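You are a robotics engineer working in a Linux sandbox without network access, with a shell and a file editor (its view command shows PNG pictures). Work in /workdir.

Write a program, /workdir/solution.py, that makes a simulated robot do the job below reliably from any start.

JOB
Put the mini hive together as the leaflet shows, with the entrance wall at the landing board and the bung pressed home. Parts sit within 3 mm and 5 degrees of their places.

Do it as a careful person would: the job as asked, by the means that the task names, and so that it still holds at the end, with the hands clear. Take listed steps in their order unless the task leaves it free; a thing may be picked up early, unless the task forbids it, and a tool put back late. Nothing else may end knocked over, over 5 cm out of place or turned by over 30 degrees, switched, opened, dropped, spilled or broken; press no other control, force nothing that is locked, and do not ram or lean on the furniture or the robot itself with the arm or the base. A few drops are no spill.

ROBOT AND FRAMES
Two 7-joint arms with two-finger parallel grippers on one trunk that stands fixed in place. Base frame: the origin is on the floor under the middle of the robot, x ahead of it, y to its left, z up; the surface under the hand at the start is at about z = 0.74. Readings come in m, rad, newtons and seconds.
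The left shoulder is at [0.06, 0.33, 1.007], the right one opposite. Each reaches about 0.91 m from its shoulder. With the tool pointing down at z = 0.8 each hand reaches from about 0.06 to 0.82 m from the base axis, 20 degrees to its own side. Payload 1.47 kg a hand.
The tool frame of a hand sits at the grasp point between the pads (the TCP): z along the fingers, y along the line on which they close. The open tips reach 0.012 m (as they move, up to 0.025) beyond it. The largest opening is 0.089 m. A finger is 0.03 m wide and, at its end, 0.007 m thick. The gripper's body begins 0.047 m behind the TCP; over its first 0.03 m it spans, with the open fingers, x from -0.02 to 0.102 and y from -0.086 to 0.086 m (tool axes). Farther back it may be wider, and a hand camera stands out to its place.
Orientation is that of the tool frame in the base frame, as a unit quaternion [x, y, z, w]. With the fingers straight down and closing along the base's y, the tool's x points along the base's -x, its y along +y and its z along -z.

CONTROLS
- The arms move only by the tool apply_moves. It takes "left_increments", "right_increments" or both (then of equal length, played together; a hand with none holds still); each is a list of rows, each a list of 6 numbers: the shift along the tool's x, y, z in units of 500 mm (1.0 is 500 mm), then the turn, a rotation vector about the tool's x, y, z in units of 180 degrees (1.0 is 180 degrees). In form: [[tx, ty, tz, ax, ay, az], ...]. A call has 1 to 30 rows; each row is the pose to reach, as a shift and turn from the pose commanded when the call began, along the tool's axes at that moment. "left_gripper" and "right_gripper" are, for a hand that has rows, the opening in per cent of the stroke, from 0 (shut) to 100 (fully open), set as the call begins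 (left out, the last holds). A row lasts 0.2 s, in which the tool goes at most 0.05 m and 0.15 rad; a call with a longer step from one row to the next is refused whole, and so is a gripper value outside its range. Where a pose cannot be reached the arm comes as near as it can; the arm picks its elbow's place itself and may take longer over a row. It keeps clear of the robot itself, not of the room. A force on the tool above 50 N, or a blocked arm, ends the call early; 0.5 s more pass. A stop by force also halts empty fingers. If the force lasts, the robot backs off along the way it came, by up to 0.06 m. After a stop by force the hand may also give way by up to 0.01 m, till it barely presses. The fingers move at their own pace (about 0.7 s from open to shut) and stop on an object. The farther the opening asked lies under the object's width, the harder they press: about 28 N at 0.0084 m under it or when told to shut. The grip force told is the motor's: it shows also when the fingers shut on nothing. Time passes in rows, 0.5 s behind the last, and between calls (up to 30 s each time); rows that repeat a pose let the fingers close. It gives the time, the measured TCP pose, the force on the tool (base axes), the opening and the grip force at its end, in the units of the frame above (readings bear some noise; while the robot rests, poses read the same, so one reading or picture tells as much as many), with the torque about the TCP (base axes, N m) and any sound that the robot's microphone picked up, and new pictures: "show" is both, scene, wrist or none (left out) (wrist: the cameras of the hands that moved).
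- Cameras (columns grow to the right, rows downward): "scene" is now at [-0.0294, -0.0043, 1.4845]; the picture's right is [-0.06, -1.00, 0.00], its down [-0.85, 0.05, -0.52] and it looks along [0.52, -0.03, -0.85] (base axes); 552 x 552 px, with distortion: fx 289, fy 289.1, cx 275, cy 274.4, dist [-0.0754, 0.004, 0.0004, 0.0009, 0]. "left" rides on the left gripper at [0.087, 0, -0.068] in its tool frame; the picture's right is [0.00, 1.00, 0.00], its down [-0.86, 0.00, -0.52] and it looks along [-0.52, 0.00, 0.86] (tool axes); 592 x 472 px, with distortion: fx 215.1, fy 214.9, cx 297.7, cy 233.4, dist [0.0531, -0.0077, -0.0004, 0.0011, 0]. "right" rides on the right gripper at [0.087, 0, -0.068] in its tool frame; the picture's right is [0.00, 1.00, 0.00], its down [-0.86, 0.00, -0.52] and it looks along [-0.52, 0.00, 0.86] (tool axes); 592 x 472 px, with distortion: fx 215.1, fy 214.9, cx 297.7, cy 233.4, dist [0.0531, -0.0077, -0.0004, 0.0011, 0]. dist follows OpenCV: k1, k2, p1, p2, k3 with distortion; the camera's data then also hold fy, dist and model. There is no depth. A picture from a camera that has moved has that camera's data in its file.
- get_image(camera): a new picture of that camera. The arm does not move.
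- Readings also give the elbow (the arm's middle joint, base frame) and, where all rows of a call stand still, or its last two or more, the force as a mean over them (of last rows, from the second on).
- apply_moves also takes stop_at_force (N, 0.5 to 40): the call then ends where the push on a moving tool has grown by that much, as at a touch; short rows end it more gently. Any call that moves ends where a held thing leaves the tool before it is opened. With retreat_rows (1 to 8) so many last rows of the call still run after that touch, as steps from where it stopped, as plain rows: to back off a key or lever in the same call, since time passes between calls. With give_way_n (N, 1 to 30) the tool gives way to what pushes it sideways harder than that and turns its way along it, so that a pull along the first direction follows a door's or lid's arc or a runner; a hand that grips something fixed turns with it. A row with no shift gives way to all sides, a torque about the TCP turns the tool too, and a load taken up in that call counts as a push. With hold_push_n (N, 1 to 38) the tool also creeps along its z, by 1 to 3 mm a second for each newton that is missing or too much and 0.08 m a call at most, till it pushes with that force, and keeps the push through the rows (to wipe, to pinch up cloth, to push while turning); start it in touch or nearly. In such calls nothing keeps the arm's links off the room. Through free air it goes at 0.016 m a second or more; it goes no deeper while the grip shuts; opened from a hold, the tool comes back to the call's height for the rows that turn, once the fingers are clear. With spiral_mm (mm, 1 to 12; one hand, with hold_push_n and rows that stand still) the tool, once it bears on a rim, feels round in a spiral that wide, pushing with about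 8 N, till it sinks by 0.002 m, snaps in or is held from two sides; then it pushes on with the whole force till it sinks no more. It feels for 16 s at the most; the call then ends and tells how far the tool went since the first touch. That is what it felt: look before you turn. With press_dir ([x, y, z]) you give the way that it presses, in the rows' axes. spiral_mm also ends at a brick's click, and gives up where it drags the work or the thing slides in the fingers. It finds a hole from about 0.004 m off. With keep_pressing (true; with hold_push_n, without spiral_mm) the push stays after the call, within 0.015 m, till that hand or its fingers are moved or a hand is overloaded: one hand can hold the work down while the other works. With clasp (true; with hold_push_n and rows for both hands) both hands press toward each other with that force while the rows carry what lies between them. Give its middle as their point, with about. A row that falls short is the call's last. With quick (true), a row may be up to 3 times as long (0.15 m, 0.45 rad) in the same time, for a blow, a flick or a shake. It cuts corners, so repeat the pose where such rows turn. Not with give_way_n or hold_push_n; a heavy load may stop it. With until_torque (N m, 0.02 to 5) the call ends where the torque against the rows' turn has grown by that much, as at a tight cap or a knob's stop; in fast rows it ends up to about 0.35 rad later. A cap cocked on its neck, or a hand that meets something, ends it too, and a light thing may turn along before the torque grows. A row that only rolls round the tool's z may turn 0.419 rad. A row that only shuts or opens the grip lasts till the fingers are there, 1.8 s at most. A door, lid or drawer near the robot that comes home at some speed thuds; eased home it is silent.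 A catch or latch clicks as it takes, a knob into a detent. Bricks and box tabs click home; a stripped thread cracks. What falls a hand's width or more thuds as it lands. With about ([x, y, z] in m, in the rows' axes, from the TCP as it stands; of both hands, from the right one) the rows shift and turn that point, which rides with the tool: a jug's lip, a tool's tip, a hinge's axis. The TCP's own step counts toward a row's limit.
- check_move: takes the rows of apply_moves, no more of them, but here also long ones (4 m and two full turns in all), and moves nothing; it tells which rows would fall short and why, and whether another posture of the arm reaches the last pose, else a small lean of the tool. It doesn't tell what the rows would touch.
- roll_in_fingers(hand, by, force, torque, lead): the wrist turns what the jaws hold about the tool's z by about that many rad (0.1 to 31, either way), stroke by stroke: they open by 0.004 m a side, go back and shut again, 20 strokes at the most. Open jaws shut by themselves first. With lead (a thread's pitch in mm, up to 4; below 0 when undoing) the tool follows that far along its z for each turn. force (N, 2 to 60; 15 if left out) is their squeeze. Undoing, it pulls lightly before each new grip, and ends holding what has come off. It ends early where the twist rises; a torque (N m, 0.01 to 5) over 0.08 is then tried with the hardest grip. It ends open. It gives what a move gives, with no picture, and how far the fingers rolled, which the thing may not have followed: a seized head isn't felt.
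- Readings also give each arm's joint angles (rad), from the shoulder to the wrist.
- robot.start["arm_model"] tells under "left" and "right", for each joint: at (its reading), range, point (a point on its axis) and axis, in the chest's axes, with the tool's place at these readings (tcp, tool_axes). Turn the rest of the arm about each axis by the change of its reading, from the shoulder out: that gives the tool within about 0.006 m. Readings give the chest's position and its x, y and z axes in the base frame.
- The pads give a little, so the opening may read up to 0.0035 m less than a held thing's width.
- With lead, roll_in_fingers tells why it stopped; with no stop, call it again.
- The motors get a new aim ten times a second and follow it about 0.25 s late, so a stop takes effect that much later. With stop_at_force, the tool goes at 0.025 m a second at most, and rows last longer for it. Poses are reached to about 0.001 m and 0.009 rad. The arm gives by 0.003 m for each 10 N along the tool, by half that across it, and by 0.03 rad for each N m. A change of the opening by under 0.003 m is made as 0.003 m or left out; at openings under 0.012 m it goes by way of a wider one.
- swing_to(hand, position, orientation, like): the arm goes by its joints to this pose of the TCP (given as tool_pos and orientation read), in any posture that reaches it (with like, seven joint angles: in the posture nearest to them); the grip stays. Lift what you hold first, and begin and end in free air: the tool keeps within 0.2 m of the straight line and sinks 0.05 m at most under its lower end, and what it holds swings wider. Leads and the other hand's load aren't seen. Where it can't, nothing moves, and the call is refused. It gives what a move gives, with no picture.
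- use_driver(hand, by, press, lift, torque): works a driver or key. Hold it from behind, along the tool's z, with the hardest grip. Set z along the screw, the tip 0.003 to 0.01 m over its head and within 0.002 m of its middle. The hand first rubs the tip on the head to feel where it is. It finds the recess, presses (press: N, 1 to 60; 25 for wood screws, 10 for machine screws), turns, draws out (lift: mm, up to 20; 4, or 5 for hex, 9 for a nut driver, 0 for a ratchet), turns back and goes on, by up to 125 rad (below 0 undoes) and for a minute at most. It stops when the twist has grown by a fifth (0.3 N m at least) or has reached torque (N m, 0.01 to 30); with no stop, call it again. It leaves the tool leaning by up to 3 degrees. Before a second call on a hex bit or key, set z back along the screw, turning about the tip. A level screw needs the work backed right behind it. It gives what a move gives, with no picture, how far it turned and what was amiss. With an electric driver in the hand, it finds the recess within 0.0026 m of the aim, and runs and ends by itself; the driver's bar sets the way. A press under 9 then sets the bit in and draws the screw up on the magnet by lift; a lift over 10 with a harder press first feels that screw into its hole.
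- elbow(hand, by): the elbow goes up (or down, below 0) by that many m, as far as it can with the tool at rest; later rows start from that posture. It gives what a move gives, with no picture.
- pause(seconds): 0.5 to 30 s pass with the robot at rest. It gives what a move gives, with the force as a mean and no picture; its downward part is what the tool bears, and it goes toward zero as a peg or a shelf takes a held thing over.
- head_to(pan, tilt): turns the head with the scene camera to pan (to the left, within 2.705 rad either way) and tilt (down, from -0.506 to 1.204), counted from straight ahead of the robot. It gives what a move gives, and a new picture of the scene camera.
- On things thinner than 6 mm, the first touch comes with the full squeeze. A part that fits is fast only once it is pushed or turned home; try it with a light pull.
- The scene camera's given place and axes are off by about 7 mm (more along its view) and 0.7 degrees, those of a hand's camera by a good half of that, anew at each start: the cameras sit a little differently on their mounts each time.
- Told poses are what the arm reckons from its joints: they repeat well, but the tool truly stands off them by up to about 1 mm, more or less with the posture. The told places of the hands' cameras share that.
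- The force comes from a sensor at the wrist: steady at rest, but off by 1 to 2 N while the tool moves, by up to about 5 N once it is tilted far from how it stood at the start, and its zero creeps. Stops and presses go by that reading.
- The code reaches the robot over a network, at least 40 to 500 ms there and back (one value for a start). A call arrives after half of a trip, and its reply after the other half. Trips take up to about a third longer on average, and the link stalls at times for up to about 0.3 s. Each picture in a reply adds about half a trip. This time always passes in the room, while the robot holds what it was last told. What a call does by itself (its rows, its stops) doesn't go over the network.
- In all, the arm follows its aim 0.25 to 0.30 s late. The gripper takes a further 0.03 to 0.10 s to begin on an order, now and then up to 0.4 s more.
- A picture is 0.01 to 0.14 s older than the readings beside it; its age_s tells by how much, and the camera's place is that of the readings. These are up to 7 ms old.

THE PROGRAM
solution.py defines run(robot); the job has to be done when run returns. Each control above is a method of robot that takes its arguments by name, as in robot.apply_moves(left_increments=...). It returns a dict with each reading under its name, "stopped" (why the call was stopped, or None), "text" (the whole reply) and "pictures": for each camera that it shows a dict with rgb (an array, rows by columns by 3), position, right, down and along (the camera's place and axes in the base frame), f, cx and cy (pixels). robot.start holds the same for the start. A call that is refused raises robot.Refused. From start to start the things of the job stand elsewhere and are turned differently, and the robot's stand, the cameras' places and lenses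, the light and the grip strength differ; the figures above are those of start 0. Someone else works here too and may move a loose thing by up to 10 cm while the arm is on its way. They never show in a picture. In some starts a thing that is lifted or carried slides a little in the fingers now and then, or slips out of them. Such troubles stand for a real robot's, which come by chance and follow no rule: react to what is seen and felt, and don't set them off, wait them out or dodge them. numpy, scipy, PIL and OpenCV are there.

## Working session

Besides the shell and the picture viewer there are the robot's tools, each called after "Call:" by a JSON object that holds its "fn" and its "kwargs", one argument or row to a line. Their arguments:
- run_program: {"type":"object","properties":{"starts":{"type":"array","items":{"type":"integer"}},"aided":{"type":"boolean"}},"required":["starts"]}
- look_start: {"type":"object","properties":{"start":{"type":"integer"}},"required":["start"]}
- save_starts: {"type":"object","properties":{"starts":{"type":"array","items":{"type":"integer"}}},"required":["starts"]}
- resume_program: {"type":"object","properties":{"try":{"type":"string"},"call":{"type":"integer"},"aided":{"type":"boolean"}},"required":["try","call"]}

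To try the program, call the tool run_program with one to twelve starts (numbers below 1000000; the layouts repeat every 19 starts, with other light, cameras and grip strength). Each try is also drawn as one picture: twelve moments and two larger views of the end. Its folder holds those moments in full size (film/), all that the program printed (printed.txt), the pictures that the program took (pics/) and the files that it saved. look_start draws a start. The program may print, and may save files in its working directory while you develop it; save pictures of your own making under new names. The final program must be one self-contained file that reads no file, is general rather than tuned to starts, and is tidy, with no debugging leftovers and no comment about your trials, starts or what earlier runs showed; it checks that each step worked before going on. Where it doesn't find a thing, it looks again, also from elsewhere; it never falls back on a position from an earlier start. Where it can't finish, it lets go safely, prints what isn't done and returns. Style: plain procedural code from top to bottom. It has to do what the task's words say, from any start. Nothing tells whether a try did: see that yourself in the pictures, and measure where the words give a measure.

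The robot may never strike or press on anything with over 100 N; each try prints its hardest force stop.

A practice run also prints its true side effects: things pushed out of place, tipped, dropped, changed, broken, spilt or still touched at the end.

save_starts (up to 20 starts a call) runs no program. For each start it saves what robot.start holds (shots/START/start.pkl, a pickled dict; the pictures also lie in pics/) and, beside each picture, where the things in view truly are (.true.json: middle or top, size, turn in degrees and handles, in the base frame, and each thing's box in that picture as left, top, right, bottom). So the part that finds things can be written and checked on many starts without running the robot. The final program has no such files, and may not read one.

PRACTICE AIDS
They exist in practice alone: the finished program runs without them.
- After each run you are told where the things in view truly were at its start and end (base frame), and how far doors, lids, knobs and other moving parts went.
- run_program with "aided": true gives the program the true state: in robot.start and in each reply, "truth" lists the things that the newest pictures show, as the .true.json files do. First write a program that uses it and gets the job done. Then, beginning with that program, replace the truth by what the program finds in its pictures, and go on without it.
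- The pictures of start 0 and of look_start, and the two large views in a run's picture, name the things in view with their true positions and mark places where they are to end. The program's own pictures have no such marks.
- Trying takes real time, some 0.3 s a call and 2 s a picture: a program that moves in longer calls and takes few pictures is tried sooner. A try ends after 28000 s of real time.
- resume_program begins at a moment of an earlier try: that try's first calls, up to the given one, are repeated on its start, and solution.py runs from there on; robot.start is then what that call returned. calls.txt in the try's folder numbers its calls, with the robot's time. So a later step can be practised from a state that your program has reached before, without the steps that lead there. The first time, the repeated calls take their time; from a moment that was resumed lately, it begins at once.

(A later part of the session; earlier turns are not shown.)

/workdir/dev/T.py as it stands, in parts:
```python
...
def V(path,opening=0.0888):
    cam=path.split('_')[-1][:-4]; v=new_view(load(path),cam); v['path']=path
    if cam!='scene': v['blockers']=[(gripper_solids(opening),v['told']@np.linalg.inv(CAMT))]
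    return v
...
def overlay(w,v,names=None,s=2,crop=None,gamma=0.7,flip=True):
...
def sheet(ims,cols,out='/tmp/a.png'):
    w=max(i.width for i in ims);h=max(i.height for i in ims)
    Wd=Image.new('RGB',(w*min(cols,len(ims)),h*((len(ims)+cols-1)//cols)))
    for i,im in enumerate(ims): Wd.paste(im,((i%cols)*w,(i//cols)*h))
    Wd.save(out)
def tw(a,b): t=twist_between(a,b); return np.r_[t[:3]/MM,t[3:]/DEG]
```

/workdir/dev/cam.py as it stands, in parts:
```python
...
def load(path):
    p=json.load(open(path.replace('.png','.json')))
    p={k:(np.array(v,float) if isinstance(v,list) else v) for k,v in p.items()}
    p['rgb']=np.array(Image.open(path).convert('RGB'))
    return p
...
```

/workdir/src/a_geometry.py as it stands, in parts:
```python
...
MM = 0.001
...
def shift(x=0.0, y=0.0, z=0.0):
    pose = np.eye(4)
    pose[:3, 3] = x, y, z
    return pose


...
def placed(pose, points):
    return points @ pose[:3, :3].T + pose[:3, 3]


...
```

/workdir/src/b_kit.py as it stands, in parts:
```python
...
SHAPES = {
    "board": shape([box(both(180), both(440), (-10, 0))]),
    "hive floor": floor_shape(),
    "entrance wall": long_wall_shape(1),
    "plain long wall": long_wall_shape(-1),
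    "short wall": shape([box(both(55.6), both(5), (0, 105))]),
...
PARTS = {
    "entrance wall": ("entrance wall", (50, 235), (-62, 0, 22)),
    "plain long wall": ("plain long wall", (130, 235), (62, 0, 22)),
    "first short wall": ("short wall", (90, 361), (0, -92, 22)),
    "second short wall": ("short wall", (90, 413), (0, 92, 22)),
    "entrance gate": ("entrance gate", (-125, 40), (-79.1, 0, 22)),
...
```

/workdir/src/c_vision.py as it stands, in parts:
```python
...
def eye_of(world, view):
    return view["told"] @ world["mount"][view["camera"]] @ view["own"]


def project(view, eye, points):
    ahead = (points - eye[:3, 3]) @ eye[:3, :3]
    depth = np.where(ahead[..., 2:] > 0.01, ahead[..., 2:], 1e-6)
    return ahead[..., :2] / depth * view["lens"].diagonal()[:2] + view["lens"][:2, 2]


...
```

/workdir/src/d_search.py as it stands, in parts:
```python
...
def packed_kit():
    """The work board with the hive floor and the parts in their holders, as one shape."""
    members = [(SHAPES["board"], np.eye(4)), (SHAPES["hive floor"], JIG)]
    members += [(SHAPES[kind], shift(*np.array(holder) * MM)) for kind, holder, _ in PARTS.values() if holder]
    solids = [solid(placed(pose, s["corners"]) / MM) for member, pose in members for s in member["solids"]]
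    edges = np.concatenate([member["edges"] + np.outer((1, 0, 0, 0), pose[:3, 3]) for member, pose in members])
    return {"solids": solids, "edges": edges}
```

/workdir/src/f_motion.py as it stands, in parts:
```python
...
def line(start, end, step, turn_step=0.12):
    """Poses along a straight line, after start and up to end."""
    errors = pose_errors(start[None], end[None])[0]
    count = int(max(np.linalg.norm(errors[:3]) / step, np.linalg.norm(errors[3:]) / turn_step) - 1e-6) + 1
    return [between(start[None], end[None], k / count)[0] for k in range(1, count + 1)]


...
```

```bash
cd /workdir; head -150 runs/011_start2/log.txt | cut -c1-150; tail -1 runs/011_start2/log.txt
```

```text
   0     0    search#0 kit q0.77 n465 [461.4 -46.4 745.4] yaw 0.2 tilt 0.4 3.3s
   5    10    search#1 kit q0.54 n608 [461.7 -57.3 748.8] yaw -1.5 tilt 0.8 0.4s
   7    13    search#2 kit q0.52 n403 [463.7 -48.5 749. ] yaw -1.9 tilt 1.1 0.4s
   8    19    swing right
   9    19    search#3 kit q0.63 n862 [473.7 -46.2 745. ] yaw 0.2 tilt 1.0 0.8s
  10    26    swing right
  11    26    search#4 kit q0.83 n903 [474.9 -51.  742.5] yaw 0.3 tilt 0.3 0.7s
  12    33    swing right
  13    33    search#5 kit q0.70 n622 [470.8 -51.5 740.9] yaw 0.2 tilt 0.4 0.7s
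  15    37    swing right
  18    42    search#6 kit q0.82 n1460 [463.3 -48.2 751.9] yaw -0.1 tilt 0.6 0.9s
  20    45    search#7 kit q0.84 n1206 [462.1 -54.5 750.8] yaw -0.3 tilt 0.7 0.6s
  21    51    swing left
  22    51    search#8 kit q0.84 n1046 [470.6 -43.7 748.9] yaw -0.3 tilt 0.5 0.5s
  23    58    swing left
  24    58    search#9 kit q0.83 n1098 [463.2 -46.7 747.5] yaw -0.4 tilt 0.7 0.8s
  25    65    swing left
  26    65    search#10 kit q0.82 n1167 [467.4 -44.1 751.3] yaw -0.1 tilt 0.5 0.6s
  26    65    fit#11 kit q0.84 n7922 [-4.1 -4.2 4.6 | -0.95 0.41 -0.31]
  26    65    search#12 hive roof q0.83 n664 [ 559.9 -341.1  749.7] yaw -0.1 tilt 0.7 22.7s
  26    65    search#13 crown board q0.68 n177 [525.8 -82.  746.2] yaw 91.3 tilt 2.2 17.3s
  26    65    search#14 cork bung q0.70 n169 [ 306.7 -169.1  750.1] yaw -0.0 tilt 2.1 21.7s
  26    65 mount left [-5.7 4.3 2.5 | -0.32 0.54 0.07]
  26    65 mount right [4.5 1.0 -9.3 | -0.02 -0.44 0.15]
  26    65 board [469.6 -50.4 749.5 | 0.00 0.00 -0.07]
  26    65 PLAN entrance wall left cost 0.5 lean 0 x [0. 1. 0.] tcp [ 4.  0. 94.]
  30    99    fit#15 entrance wall q0.97 n94 [0.2 -0.5 -0.0 | 0.09 -0.08 0.04]
  32   100    fit#16 entrance wall q0.96 n125 [0.0 0.3 0.2 | -0.03 -0.04 -0.04]
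  34   104    lower free left 1.1 step 5 F [0.3, -0.2, -0.1] M [0.02, 0.04, 0.0]
  35   105    fingers 0.0 -> 17.9 F [0.3, -0.2, 0.3]
  39   110    fit#17 entrance wall q0.91 n99 [-0.7 -0.8 -0.1 | -0.48 -0.20 -0.06]
  39   110    fit#18 hive floor q0.84 n314 [-0.0 -0.2 0.4 | -0.11 0.08 0.00]
  39   110    off seat [-0.6 -1.2 125.1 | -0.30 -0.37 0.08]
  41   112    lower free left 0.3 step 5 F [0.0, 0.1, -0.6] M [-0.03, 0.0, 0.0]
  53   123    fit#19 entrance wall q0.91 n99 [0.7 -0.3 0.5 | -0.09 -0.10 -0.11]
  53   123    fit#20 hive floor q0.84 n345 [0.1 -0.1 0.4 | -0.01 0.04 0.04]
  53   123    off seat [0.8 -0.5 111.1 | -0.14 -0.26 -0.15]
  58   127    fit#21 entrance wall q0.91 n99 [-0.2 0.0 0.3 | -0.11 -0.12 0.06]
  58   127    fit#22 hive floor q0.85 n341 [-0.1 -0.0 0.2 | -0.03 0.02 -0.03]
  58   127    off seat [-0.6 -0.3 110.0 | -0.05 -0.09 0.10]
  65   132    fit#23 entrance wall q0.91 n100 [0.4 0.0 0.1 | -0.04 -0.06 -0.09]
  65   132    fit#24 hive floor q0.85 n348 [0.1 0.1 0.1 | -0.00 0.01 0.04]
  65   132    off seat [0.1 -0.6 109.9 | -0.09 -0.16 -0.02]
  66   136    lower free left 0.7 step 1 F [0.1, -0.6, -0.5] M [-0.02, 0.01, -0.01]
  67   141    lower free left 0.6 step 4 F [0.1, -0.6, -0.7] M [-0.1, 0.05, 0.0]
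  68   144    lower TOUCH left 5.5 step 1 F [-0.6, 0.1, 1.4] M [-0.14, 0.04, -0.02]
  69   145    fingers 23.0 -> 23.2 F [0.1, -0.2, 0.5]
  71   146    fit#25 entrance wall q0.94 n126 [0.7 -0.0 -0.3 | -0.00 -0.07 -0.02]
  71   146    fit#25 hive floor q0.86 n577 [0.4 -0.0 -0.5 | -0.03 -0.05 0.10]
  71   146 HOME entrance wall [0.3 0.1 0.2 | 0.03 -0.03 -0.12]
  72   148 PLAN plain long wall left cost 0.5 lean 12 x [ 0.   1.  -0.2] tcp [-4.  5. 97.]
  76   153    fit#26 plain long wall q0.96 n106 [0.1 0.2 0.1 | 0.04 0.06 0.08]
  78   154    fit#27 plain long wall q0.90 n130 [0.1 -0.4 0.3 | -0.11 -0.04 -0.07]
  80   158    lower free left 0.1 step 5 F [0.3, -0.1, 0.1] M [0.01, 0.04, -0.01]
  81   159    fingers 0.0 -> 17.9 F [0.9, -0.1, 0.2]
  85   164    fit#28 plain long wall q0.79 n148 [-1.0 -0.2 -0.4 | -0.03 0.44 0.06]
  85   164    fit#29 hive floor q0.87 n242 [0.1 0.3 -0.2 | 0.11 -0.02 -0.03]
  85   164    off seat [-1.3 -1.3 124.6 | -0.19 0.17 -0.14]
  87   166    lower free left -0.5 step 5 F [-0.1, 0.2, -1.3] M [-0.05, -0.03, -0.01]
  98   176    fit#30 plain long wall q0.79 n152 [0.0 -0.1 -0.1 | -0.05 0.09 -0.03]
  98   176    fit#31 hive floor q0.86 n261 [0.2 0.0 -0.2 | 0.01 0.00 0.04]
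  98   176    off seat [-0.4 -0.4 110.1 | -0.08 0.11 -0.03]
 110   187    fit#32 plain long wall q0.80 n148 [-0.2 -0.0 -0.1 | 0.25 0.02 0.00]
 110   187    fit#33 hive floor q0.88 n250 [-0.3 -0.0 0.4 | 0.00 -0.02 -0.01]
 110   187    off seat [-0.3 -0.4 109.5 | 0.09 0.08 0.15]
 119   195    fit#34 plain long wall q0.80 n148 [0.0 0.3 0.3 | -0.04 0.04 0.07]
 119   195    fit#35 hive floor q0.87 n259 [0.1 0.2 0.0 | -0.00 0.00 -0.00]
 119   195    off seat [-0.5 0.1 110.4 | 0.05 0.10 0.06]
 120   198    lower free left 0.3 step 1 F [0.3, -0.3, -0.8] M [-0.01, 0.01, -0.01]
 121   204    lower free left -0.5 step 4 F [0.6, -0.2, -1.0] M [-0.03, 0.07, -0.02]
 122   206    lower TOUCH left 5.3 step 1 F [0.4, -0.2, 0.1] M [-0.01, 0.0, -0.01]
 123   207    fingers 23.0 -> 23.2 F [0.5, -0.1, 0.1]
 125   209    fit#36 plain long wall q0.83 n117 [1.4 0.1 1.2 | -0.20 -0.68 -0.11]
 125   209    fit#36 hive floor q0.85 n307 [0.3 -0.0 0.5 | 0.08 -0.08 -0.03]
 125   209 HOME plain long wall [1.2 0.2 0.6 | -0.28 -0.59 -0.08]
 126   210 PLAN first short wall left cost 0.8 lean 12 x [ 1.  -0.   0.2] tcp [-5.  0. 99.]
 130   216    fit#37 first short wall q0.99 n56 [-0.7 0.3 -0.0 | -0.00 -0.06 0.03]
 132   218    fit#38 first short wall q0.94 n86 [0.2 -0.3 -0.1 | -0.00 -0.15 -0.04]
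 134   221    lower free left 0.2 step 5 F [0.1, 0.2, 0.6] M [-0.06, 0.02, -0.01]
 135   222    fingers 0.0 -> 9.9 F [-0.2, 0.0, 1.1]
 139   229    fit#39 first short wall q0.70 n109 [0.7 -1.1 -0.6 | -0.08 -0.50 0.20]
 139   229    fit#40 hive floor q0.83 n192 [-0.4 -0.5 -0.4 | -0.07 0.04 -0.02]
 139   229    off seat [0.6 0.1 123.2 | 0.24 -0.62 -0.04]
 141   231    lower free left -1.0 step 5 F [0.1, 0.5, 0.2] M [-0.1, 0.03, -0.03]
 150   239    fit#41 first short wall q0.73 n108 [0.5 -0.2 -0.9 | -0.07 -0.34 0.24]
 150   239    fit#42 hive floor q0.84 n216 [0.1 0.1 0.1 | -0.05 -0.04 0.02]
 150   239    off seat [0.7 -0.3 108.3 | 0.10 -0.33 0.28]
 157   244    fit#43 first short wall q0.73 n109 [0.5 0.1 -0.4 | 0.03 -0.14 0.02]
 157   244    fit#44 hive floor q0.83 n226 [0.1 0.0 0.0 | -0.03 0.02 -0.01]
 157   244    off seat [0.6 -0.3 109.3 | -0.03 -0.26 -0.05]
 163   249    fit#45 first short wall q0.74 n108 [0.5 -0.1 -0.1 | 0.03 -0.31 0.02]
 163   249    fit#46 hive floor q0.83 n218 [-0.1 -0.2 -0.0 | -0.03 0.02 -0.01]
 163   249    off seat [0.5 -0.4 109.4 | 0.03 -0.25 -0.03]
 164   252    lower free left -0.1 step 1 F [0.2, -0.1, 1.0] M [-0.09, -0.03, 0.01]
 165   258    lower free left -0.5 step 4 F [-0.1, -1.0, -0.3] M [-0.23, -0.12, 0.11]
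 166   261    lower TOUCH left 3.1 step 1 F [-0.6, -0.1, 0.8] M [-0.18, -0.16, 0.04]
 167   262    fingers 15.0 -> 14.8 F [-0.3, 0.2, 0.2]
 169   264    fit#47 first short wall q0.90 n73 [-0.9 0.2 0.6 | -0.14 0.65 0.06]
 169   264    fit#47 hive floor q0.87 n293 [0.1 0.2 0.1 | -0.07 -0.08 -0.10]
 169   264 HOME first short wall [-0.8 0.0 0.4 | -0.07 0.73 0.15]
 170   265 PLAN second short wall left cost 0.3 lean 0 x [ 1. -0.  0.] tcp [ 0.  0. 96.]
 174   271    fit#48 second short wall q0.99 n59 [-0.8 0.5 -0.0 | -0.10 -0.07 0.11]
 176   272    fit#49 second short wall q0.88 n102 [-0.0 -0.6 0.2 | -0.22 -0.10 0.21]
 178   276    lower free left 0.9 step 5 F [0.0, 0.2, 0.4] M [-0.04, -0.01, -0.01]
 179   277    fingers 0.0 -> 9.9 F [-0.2, 0.2, 0.1]
 183   283    fit#50 second short wall q0.40 n69 [1.0 -0.1 -0.5 | -0.19 0.10 -0.15]
 183   283    search#51 second short wall q0.68 n129 [539.8  39.7 885. ] yaw 0.2 tilt 0.5 0.4s
 183   283    fit#52 hive floor q0.88 n215 [-0.2 -0.2 -0.3 | 0.01 -0.03 0.01]
 183   283    off seat [-0.1 -1.9 113.3 | -0.28 0.18 0.27]
 190   289    fit#53 second short wall q0.71 n126 [-0.0 -0.6 0.4 | -0.09 0.22 0.53]
 190   289    fit#54 hive floor q0.87 n264 [0.6 0.1 0.6 | -0.03 0.00 0.02]
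 190   289    off seat [-0.7 -1.2 109.5 | -0.11 0.28 0.55]
 198   296    fit#55 second short wall q0.71 n81 [-0.0 0.2 0.4 | -0.02 0.06 0.14]
 198   296    fit#56 hive floor q0.86 n227 [-0.3 0.2 -0.3 | 0.02 -0.01 0.01]
 198   296    off seat [0.1 -0.7 110.7 | -0.15 0.13 0.11]
 205   302    fit#57 second short wall q0.71 n80 [-0.6 -0.1 0.4 | -0.03 0.07 0.09]
 205   302    fit#58 hive floor q0.86 n237 [-0.3 0.2 0.3 | -0.01 -0.01 -0.02]
 205   302    off seat [-0.3 -0.6 110.4 | -0.05 0.21 -0.02]
 206   305    lower free left 0.5 step 1 F [-1.1, 0.2, 0.1] M [0.0, 0.09, 0.26]
 207   310    lower free left 0.0 step 4 F [1.4, -1.9, 1.1] M [-0.12, 0.11, 0.17]
 208   312    lower TOUCH left 9.3 step 1 F [0.5, -0.5, 1.0] M [-0.12, 0.15, 0.17]
 210   317    fit#59 second short wall q0.67 n81 [-0.0 -0.2 -0.5 | -0.07 0.19 0.03]
 210   317    fit#60 hive floor q0.85 n231 [-0.0 0.1 -0.1 | 0.02 0.00 -0.27]
 210   317    off seat [-0.1 -0.7 111.3 | -0.14 -0.06 0.05]
 220   326    fit#61 second short wall q0.71 n80 [0.4 -0.3 -0.9 | -0.07 -0.28 -0.12]
 220   326    fit#62 hive floor q0.87 n248 [0.0 -0.0 0.0 | -0.00 -0.01 -0.04]
 220   326    off seat [0.5 -0.6 108.9 | -0.09 -0.33 -0.13]
 224   329    fit#63 second short wall q0.72 n80 [-0.2 0.4 -0.5 | 0.07 -0.11 0.08]
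 224   329    fit#64 hive floor q0.86 n247 [-0.1 0.3 -0.0 | 0.01 -0.02 0.03]
 224   329    off seat [0.1 -0.4 109.2 | -0.03 -0.08 0.03]
 229   333    fit#65 second short wall q0.72 n125 [0.1 0.1 -0.4 | 0.04 -0.19 -0.00]
 229   333    fit#66 hive floor q0.86 n260 [0.2 -0.0 0.5 | -0.00 -0.03 -0.02]
 229   333    off seat [0.3 -0.1 109.2 | 0.12 -0.24 0.05]
 230   336    lower TOUCH left 3.4 step 1 F [0.2, -0.6, -1.0] M [-0.04, 0.07, 0.05]
 232   337    fit#67 second short wall q0.75 n80 [-0.2 -0.4 -1.4 | -0.11 0.12 -0.20]
 232   337    fit#68 hive floor q0.88 n239 [-0.1 -0.1 -0.4 | -0.01 0.03 0.00]
 232   337    off seat [-0.3 0.1 111.3 | 0.25 -0.14 -0.15]
 237   340    fit#69 second short wall q0.80 n123 [0.2 -0.3 -0.8 | -0.02 -0.32 -0.01]
 237   340    fit#70 hive floor q0.86 n250 [0.0 -0.1 0.1 | 0.02 -0.01 0.03]
 237   340    off seat [1.1 -0.5 110.3 | -0.03 -0.33 -0.08]
 242   344    fit#71 second short wall q0.77 n123 [-0.4 0.1 -0.3 | 0.06 -0.04 -0.11]
 242   344    fit#72 hive floor q0.86 n228 [-0.2 0.1 -0.1 | 0.01 -0.01 0.00]
 242   344    off seat [0.4 -0.5 110.7 | 0.02 0.10 -0.19]
 248   349    fit#73 second short wall q0.76 n123 [-0.1 0.2 -0.1 | 0.04 0.10 0.04]
 248   349    fit#74 hive floor q0.85 n247 [0.2 0.2 -0.0 | -0.00 -0.03 0.00]
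 248   349    off seat [0.6 -0.2 111.0 | 0.06 0.11 0.08]
 249   352    lower TOUCH left 2.8 step 1 F [-0.1, -0.5, 0.0] M [-0.02, 0.08, 0.0]
 251   354    fit#75 second short wall q0.72 n78 [0.3 0.6 -1.4 | 0.12 0.38 0.20]
 251   354    fit#76 hive floor q0.86 n249 [0.0 0.0 0.0 | -0.00 0.01 -0.02]
 251   354    off seat [0.5 -0.2 109.9 | 0.08 0.48 0.30]
 568   646 real 866 s, cpu 90 s
```

```bash
cd /workdir; cat > dev/ov.py <<'E'
from T import *
import sys
def rec(run):
    return pickle.load(open(f'/workdir/runs/{run}/rec.pkl','rb'))
def getw(run,k,R=None):
    r=(R or rec(run))[k]; w={'mount':r['mount'],'things':{}}
    for n,p in r['poses'].items(): w['things'][n]={'shape':packed_kit() if n=='kit' else SHAPES[PARTS[n][0] if n in PARTS else n],'pose':p}
    vs=[]
    for x in r['views']:
        f=glob.glob(f"/workdir/runs/{run}/pics/{x['call'] or 0:03d}_{x['camera']}.png")
        v=V(f[0]); v['own']=x['own']; v['blockers']=x['blockers']; vs.append(v)
    return w,vs,r['names']
if __name__=='__main__':
    run=sys.argv[1]; R=rec(run); ims=[]; ks=sys.argv[2:]
    for k in ks:
        k,_,i=k.partition('.'); w,vs,names=getw(run,int(k),R)
        if 'hive floor' in w['things'] and 'hive floor' not in names: names=names+['hive floor']
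        ims.append(overlay(w,vs[int(i or 0)],names,s=2 if len(ks)<5 else 1))
    sheet(ims,2 if len(ks)<5 else 3)
E
sed -n '151,400p' runs/011_start2/log.txt | grep -v "hive floor" | cut -c1-130 | awk '/PLAN|HOME|lower|fingers|search|TEXT|STOP/ || (NR>25 && NR<62)' | head -70; ls runs/011_start2/pics | head -8
```

```text
 278   379    lower free left 1.0 step 1 F [0.7, -1.2, 0.2] M [-0.1, 0.07, 0.13]
 279   384    lower free left 0.5 step 4 F [-0.3, -2.5, 0.8] M [-0.11, 0.03, 0.16]
 280   387    lower TOUCH left 4.3 step 1 F [-0.4, -0.8, 1.1] M [-0.13, 0.01, 0.14]
 281   388    fingers 15.0 -> 15.2 F [0.1, 0.0, 0.3]
 283   390 HOME second short wall [-0.9 -1.7 0.5 | -1.05 0.72 -0.63]
 284   391 PLAN entrance gate left cost 1.4 lean 30 x [-0.9  0.  -0.5] tcp [-16.   0.  36.]
 292   405    lower free left -0.8 step 5 F [-0.4, 0.6, 1.0] M [-0.15, 0.01, -0.07]
 293   406    fingers 0.0 -> 69.9 F [-0.5, 0.6, 1.0]
 299   412    lower free left -0.9 step 5 F [-0.4, 0.8, 0.5] M [-0.15, -0.03, -0.07]
 316   426    off seat [0.2 -0.1 22.6 | 0.00 -0.14 -0.01]
 317   428    lower TOUCH left 7.5 step 1 F [-0.5, 0.8, 1.9] M [-0.15, 0.0, -0.05]
 319   429    fit#94 entrance gate q0.77 n101 [-2.3 -0.6 0.8 | -0.08 0.23 -0.88]
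 319   429    off seat [-2.7 -0.4 24.6 | -0.07 0.16 -1.01]
 332   441    fit#96 entrance gate q0.81 n98 [-0.5 -0.3 0.2 | 0.01 -0.68 -0.02]
 332   441    off seat [-0.1 -0.4 22.9 | -0.16 -0.67 0.12]
 338   445    fit#98 entrance gate q0.79 n98 [0.5 0.1 -0.1 | -0.02 -0.94 0.08]
 338   445    off seat [0.5 0.1 22.8 | 0.06 -0.89 0.11]
 343   449    fit#100 entrance gate q0.81 n101 [2.8 0.9 -0.1 | 0.26 -1.26 1.16]
 343   449    off seat [2.8 0.7 21.7 | 0.37 -1.21 1.12]
 344   451    lower TOUCH left 7.9 step 1 F [-0.2, -0.4, 1.0] M [-0.06, -0.01, -0.02]
 346   452    fit#102 entrance gate q0.71 n100 [-0.1 -0.0 -0.8 | -0.13 0.47 -0.35]
 346   452    off seat [2.4 1.1 24.5 | 0.27 -0.74 0.76]
 355   460    fit#104 entrance gate q0.77 n101 [0.6 0.2 0.5 | 0.05 -0.15 0.28]
 355   460    off seat [1.1 -0.0 22.5 | 0.12 -0.29 0.38]
 367   471    fit#106 entrance gate q0.74 n101 [-0.2 0.1 -0.1 | 0.05 0.10 0.00]
 367   471    off seat [0.2 0.3 22.5 | 0.00 0.20 0.01]
 370   472    fit#108 entrance gate q0.87 n93 [-0.3 0.1 0.0 | -0.15 0.27 -0.21]
 370   472    off seat [0.4 0.2 23.7 | -0.16 0.39 -0.18]
 371   475    lower TOUCH left 8.1 step 1 F [-0.4, 0.6, 1.8] M [-0.12, 0.01, -0.04]
 373   475    fit#110 entrance gate q0.83 n93 [-0.7 -0.0 -0.2 | -0.05 0.78 -0.13]
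 373   475    off seat [-0.6 -0.2 24.3 | -0.24 1.20 -0.27]
 385   486    fit#112 entrance gate q0.86 n93 [0.9 -0.0 0.2 | 0.18 -0.68 0.19]
 385   486    off seat [0.7 -0.3 22.7 | 0.11 -0.67 0.15]
 390   490    fit#114 entrance gate q0.82 n93 [-0.2 0.2 -0.3 | 0.02 0.22 0.29]
 390   490    off seat [-1.0 0.3 23.1 | 0.15 0.14 0.33]
 394   493    fit#116 entrance gate q0.84 n93 [-0.1 -0.2 0.0 | 0.00 -0.20 -0.03]
 394   493    off seat [-0.2 -0.1 23.1 | 0.05 -0.31 0.09]
 395   495    lower TOUCH left 7.9 step 1 F [-0.2, 0.6, 1.2] M [-0.1, -0.01, -0.05]
 397   496    fit#118 entrance gate q0.81 n101 [0.1 -0.2 0.6 | -0.07 -0.04 -0.43]
 397   496    off seat [-0.6 -0.1 23.7 | -0.05 -0.36 -0.42]
 406   504    fit#120 entrance gate q0.80 n100 [0.2 -0.1 -0.5 | 0.10 0.14 0.32]
 406   504    off seat [0.1 0.6 23.0 | 0.09 0.09 0.38]
 418   514    fit#122 entrance gate q0.78 n101 [0.4 0.2 0.1 | 0.09 -0.20 0.39]
 418   514    off seat [0.1 0.4 23.0 | 0.02 0.02 0.37]
 426   521    fit#124 entrance gate q0.80 n101 [0.0 -0.2 -0.1 | -0.01 0.16 0.15]
 427   523    lower TOUCH left 8.1 step 1 F [0.1, 0.1, 1.2] M [-0.07, 0.0, -0.03]
 460   552    lower TOUCH left 7.9 step 1 F [-0.5, 0.7, 1.5] M [-0.12, 0.0, -0.03]
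 489   578    lower TOUCH left 8.1 step 1 F [-0.4, -0.1, 1.3] M [-0.07, 0.02, -0.02]
 520   606    lower TOUCH left 8.5 step 1 F [-0.3, 0.8, 1.1] M [-0.14, -0.02, -0.05]
 537   620    lower TOUCH left 8.3 step 1 F [-0.9, 0.8, 0.8] M [-0.1, -0.01, -0.02]
 566   645    lower TOUCH left 9.2 step 1 F [-0.2, 0.7, 1.2] M [-0.09, 0.0, -0.05]
000_left.json
000_left.png
000_right.json
000_right.png
000_scene.json
000_scene.png
006_right.json
006_right.png
```

```bash
cd /workdir; head -12 runs/011_start2/calls.txt; ls runs/011_start2/pics/*.png | sed 's/.*\///' | tr '\n' ' ' | cut -c1-400; grep -n "entrance gate" runs/011_start2/log.txt | head -8 | cut -c1-120
```

```text
1 4.2 s apply_moves
2 7.6 s apply_moves
3 8.4 s apply_moves
4 10.3 s apply_moves
5 10.3 s get_image
6 12.6 s apply_moves
7 12.7 s get_image
8 18.7 s swing_to
9 18.8 s get_image
10 25.8 s swing_to
11 25.9 s get_image
12 33.2 s swing_to
000_left.png 000_right.png 000_scene.png 006_right.png 008_right.png 012_right.png 015_right.png 018_right.png 024_left.png 026_left.png 029_left.png 032_left.png 035_left.png 040_left.png 042_left.png 051_left.png 067_left.png 072_left.png 080_left.png 088_left.png 094_left.png 096_left.png 104_left.png 118_left.png 131_left.png 141_left.png 148_left.png 154_left.png 156_left.png 164_left.png 175
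167: 284   391 PLAN entrance gate left cost 1.4 lean 30 x [-0.9  0.  -0.5] tcp [-16.   0.  36.]
168: 288   400    fit#84 entrance gate q0.91 n42 [0.3 -0.3 -0.0 | -0.01 0.05 0.00]
169: 290   401    fit#85 entrance gate q0.80 n68 [0.4 0.2 0.2 | -0.04 -0.05 0.35]
172: 297   410    fit#86 entrance gate q0.79 n93 [1.0 -0.4 0.2 | -0.13 -2.88 -0.18]
176: 303   415    fit#88 entrance gate q0.87 n93 [-0.3 0.2 0.2 | 0.01 -0.81 -0.06]
179: 310   421    fit#90 entrance gate q0.88 n93 [0.3 0.0 0.5 | 0.11 -0.88 0.46]
182: 316   426    fit#92 entrance gate q0.82 n101 [-0.1 -0.4 -0.5 | -0.03 -0.17 -0.04]
186: 319   429    fit#94 entrance gate q0.77 n101 [-2.3 -0.6 0.8 | -0.08 0.23 -0.88]
```

```bash
cd /workdir/dev; python3 - <<'E'
s=open('ov.py').read()
s=s.replace('''        f=glob.glob(f"/workdir/runs/{run}/pics/{x['call'] or 0:03d}_{x['camera']}.png")
        v=V(f[0])''','''        v=V(picfile(run,x['call'],x['camera']))''')
s=s.replace('def getw(','''def picfile(run,call,cam):
    d=f'/workdir/runs/{run}/'
    if not call: return d+f'pics/000_{cam}.png'
    calls=[int(l.split()[0]) for l in open(d+'calls.txt') if 'get_image' in l or 'head_to' in l]
    fs=sorted((f for f in glob.glob(d+'pics/*.png') if '/000_' not in f),key=lambda f:int(f.split('/')[-1].split('_')[0]))
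    return fs[calls.index(call)]
def getw(''')
open('ov.py','w').write(s)
E
python3 ov.py 011_start2 85 86 92 100
```

```text
(no output)
```

View /tmp/a.png

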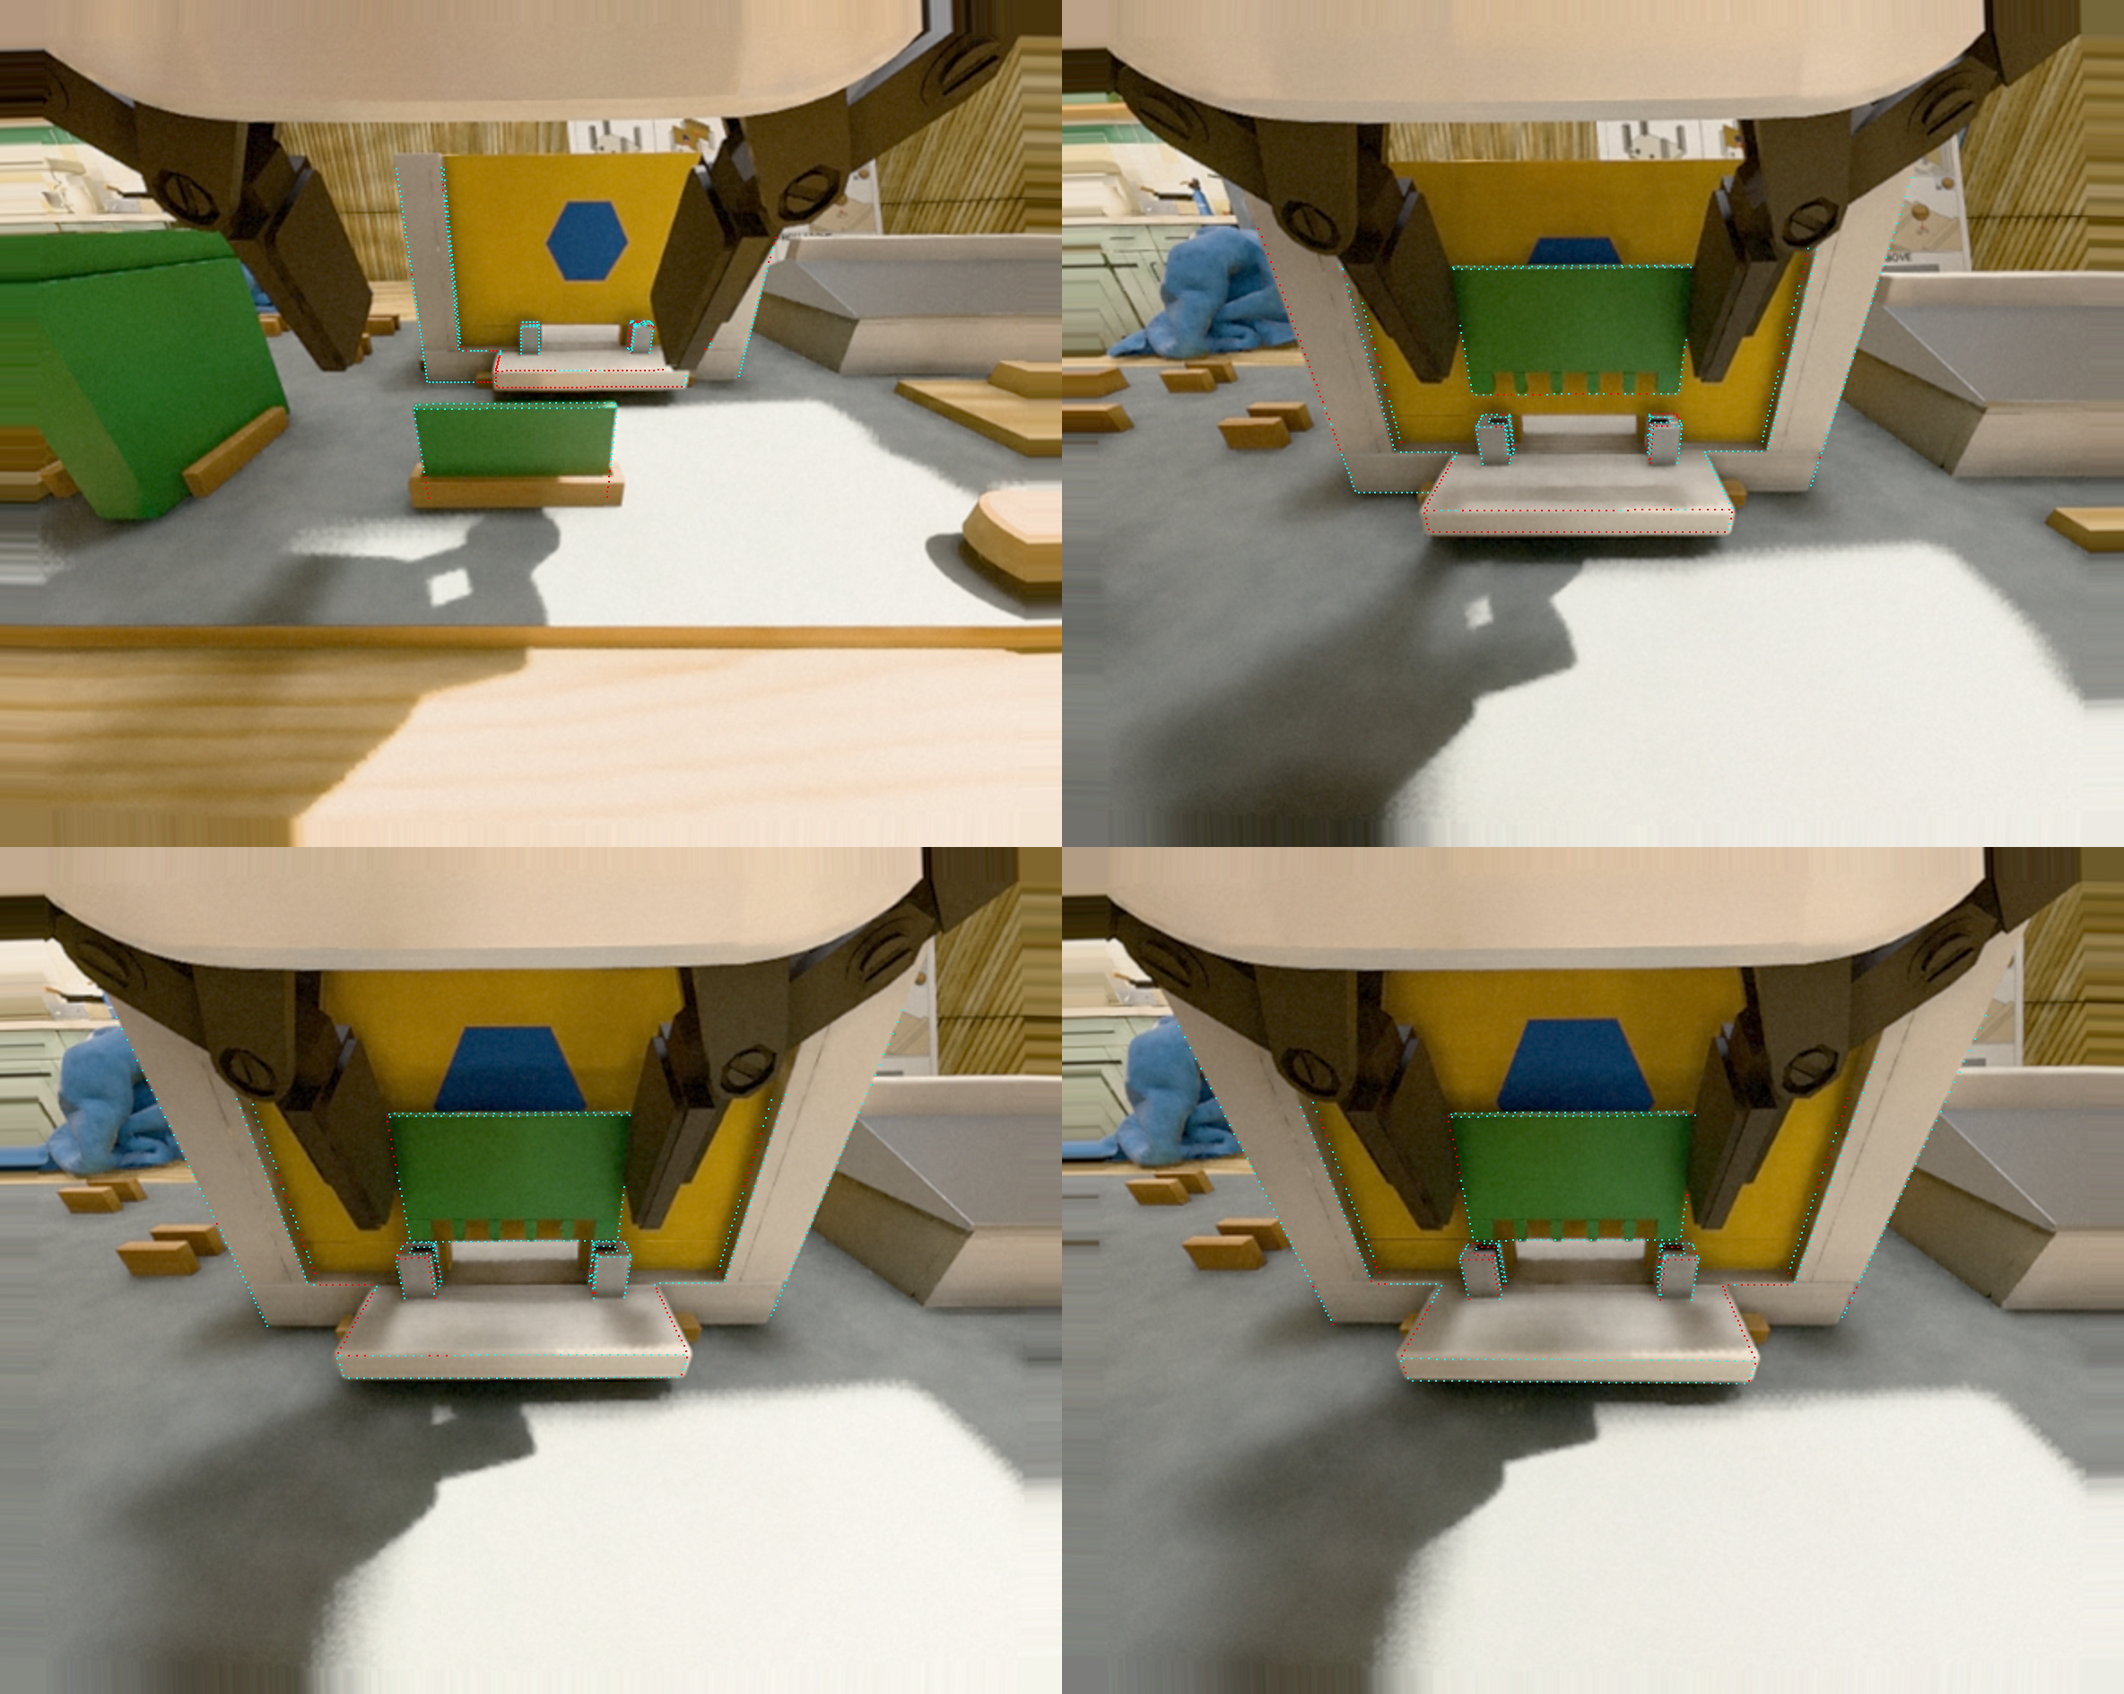

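```bash
cd /workdir/dev; cat dims.py; python3 - <<'E'
from ov import *
R=rec('011_start2')
w,vs,_=getw('011_start2',86,R); v=vs[0]
# rectify gate front face and landing board
def rectify(w,v,pose,o,ax,ay,nx,ny,s=10):
    u,t=np.meshgrid(np.arange(nx*s)/s,np.arange(ny*s)/s); P=(np.array(o)+u[...,None]*ax+t[...,None]*ay)*MM
    px=project(v,eye_of(w,v),placed(pose,P)).astype(np.float32); im=cv2.remap(v['image'],px[...,0],px[...,1],cv2.INTER_CUBIC).clip(0,255)
    I=Image.fromarray((255*(im/255)**0.7).astype(np.uint8)); d=ImageDraw.Draw(I)
    for k in range(0,nx,5): d.line([k*s,0,k*s,12 if k%10==0 else 6],fill='red')
    for k in range(0,ny,5): d.line([0,k*s,12 if k%10==0 else 6,k*s],fill='red')
    return I
w2,_,_=getw('011_start2',85,R)
g=w['things']['entrance gate']['pose']; g0=shift(*g[:3,3])@np.eye(4)
print(tw(w['things']['hive floor']['pose'],g))
A=rectify(w,v,g,(-2,45,50),-Y,-Z,90,60)
w,vs,_=getw('011_start2',82,R); print(_)
B=rectify(w,vs[0],w['things']['hive floor']['pose'],(-65,65,22),-Y,-X,130,60)
sheet([A,B],1)
E
```

```text
from T import *
def edge_report(w,views,name,minn=12):
    # per model edge: least-squares offset along its two face normals
    E=w['things'][name]['shape']['edges']; acc={}
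    lut={tuple(e[0].round(6)):e for e in E}
    for v in views:
        m=measure(w,v,name,5)
        if not m: continue
        off,wt,P,sl=misfit(w,m,2.5); sl=sl@w['things'][name]['pose'][:3,:3]
        for p,o,k,g,sh in zip(m['points'],off,wt,sl,m['share']):
            e=lut[tuple(p.round(6))]; ax=int(abs(e[1]).argmax()); 
            if abs(e[1][ax])<0.999: continue
            oth=[i for i in range(3) if i!=ax]
            key=('xyz'[ax],)+tuple(round(abs(p[i])*1e3 if i==1 or (i==0 and name not in('hive floor','entrance wall','plain long wall')) else p[i]*1e3,1) for i in oth)
            sg=np.array([np.sign(p[i]) if i==1 or (i==0 and name not in('hive floor','entrance wall','plain long wall')) else 1 for i in oth])
            acc.setdefault(key,[]).append([*(g[oth]*sg*1e-3),o,k*sh,sh])
    out=[]
    for key in sorted(acc):
        a=np.array(acc[key]); 
        if a[:,4].sum()<minn: continue
        J=a[:,:2]; k=a[:,3]; H=(J*k[:,None]).T@J+np.eye(2)*1.0; x=np.linalg.solve(H,(J*k[:,None]).T@a[:,2])
        out.append('%s%s n%d q%.1f (%+.1f %+.1f)'%(key[0],tuple(map(float,key[1:])),a[:,4].sum(),k.sum()/a[:,4].sum(),*x))
    print(name+':',' | '.join(out))
if __name__=='__main__':
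    w=W0(0); del w['things']['cork bung']
    F=sorted(glob.glob('../runs/003_start0/pics/*left.png'))+[f for f in sorted(glob.glob('../runs/004_start0/pics/*left.png')) if 0<int(f.split('/')[-1][:3])<15]+sorted(glob.glob('../runs/005_start0/pics/*left.png'))[1:]+sorted(glob.glob('../runs/006_start0/pics/*left.png'))[1:2]
    views=[V(f) for f in F]
    x=np.load('cal0L.npy'); w['mount']['left']=shift(*x[:3])@turn(-x[3:]*0)
    p0={n:t['pose'].copy() for n,t in w['things'].items()}
    t0=time.time()
    q=fit(w,views,{n:spread(1,1,0.05,0.1,0.1,0.5) if n!='board' else spread(.1,.1,.05,.01,.01,.01) for n in w['things']},(8,5,3,3),True); print(time.time()-t0)
    print(tw(np.eye(4),w['mount']['left']))
    for n in q: print(n,np.round(q[n],2),tw(p0[n],w['things'][n]['pose']))
    print(np.std([tw(np.eye(4),v['own']) for v in views],axis=0))
    pickle.dump((w,views),open('/tmp/w0.pkl','wb'))
    for n in ('hive floor','crown board','hive roof','entrance wall','first short wall','fourth wax frame','frame feeder'): edge_report(w,views,n,40)
[-92.86   0.47  58.02  -0.03  -2.89  -0.19]
['hive floor']
```

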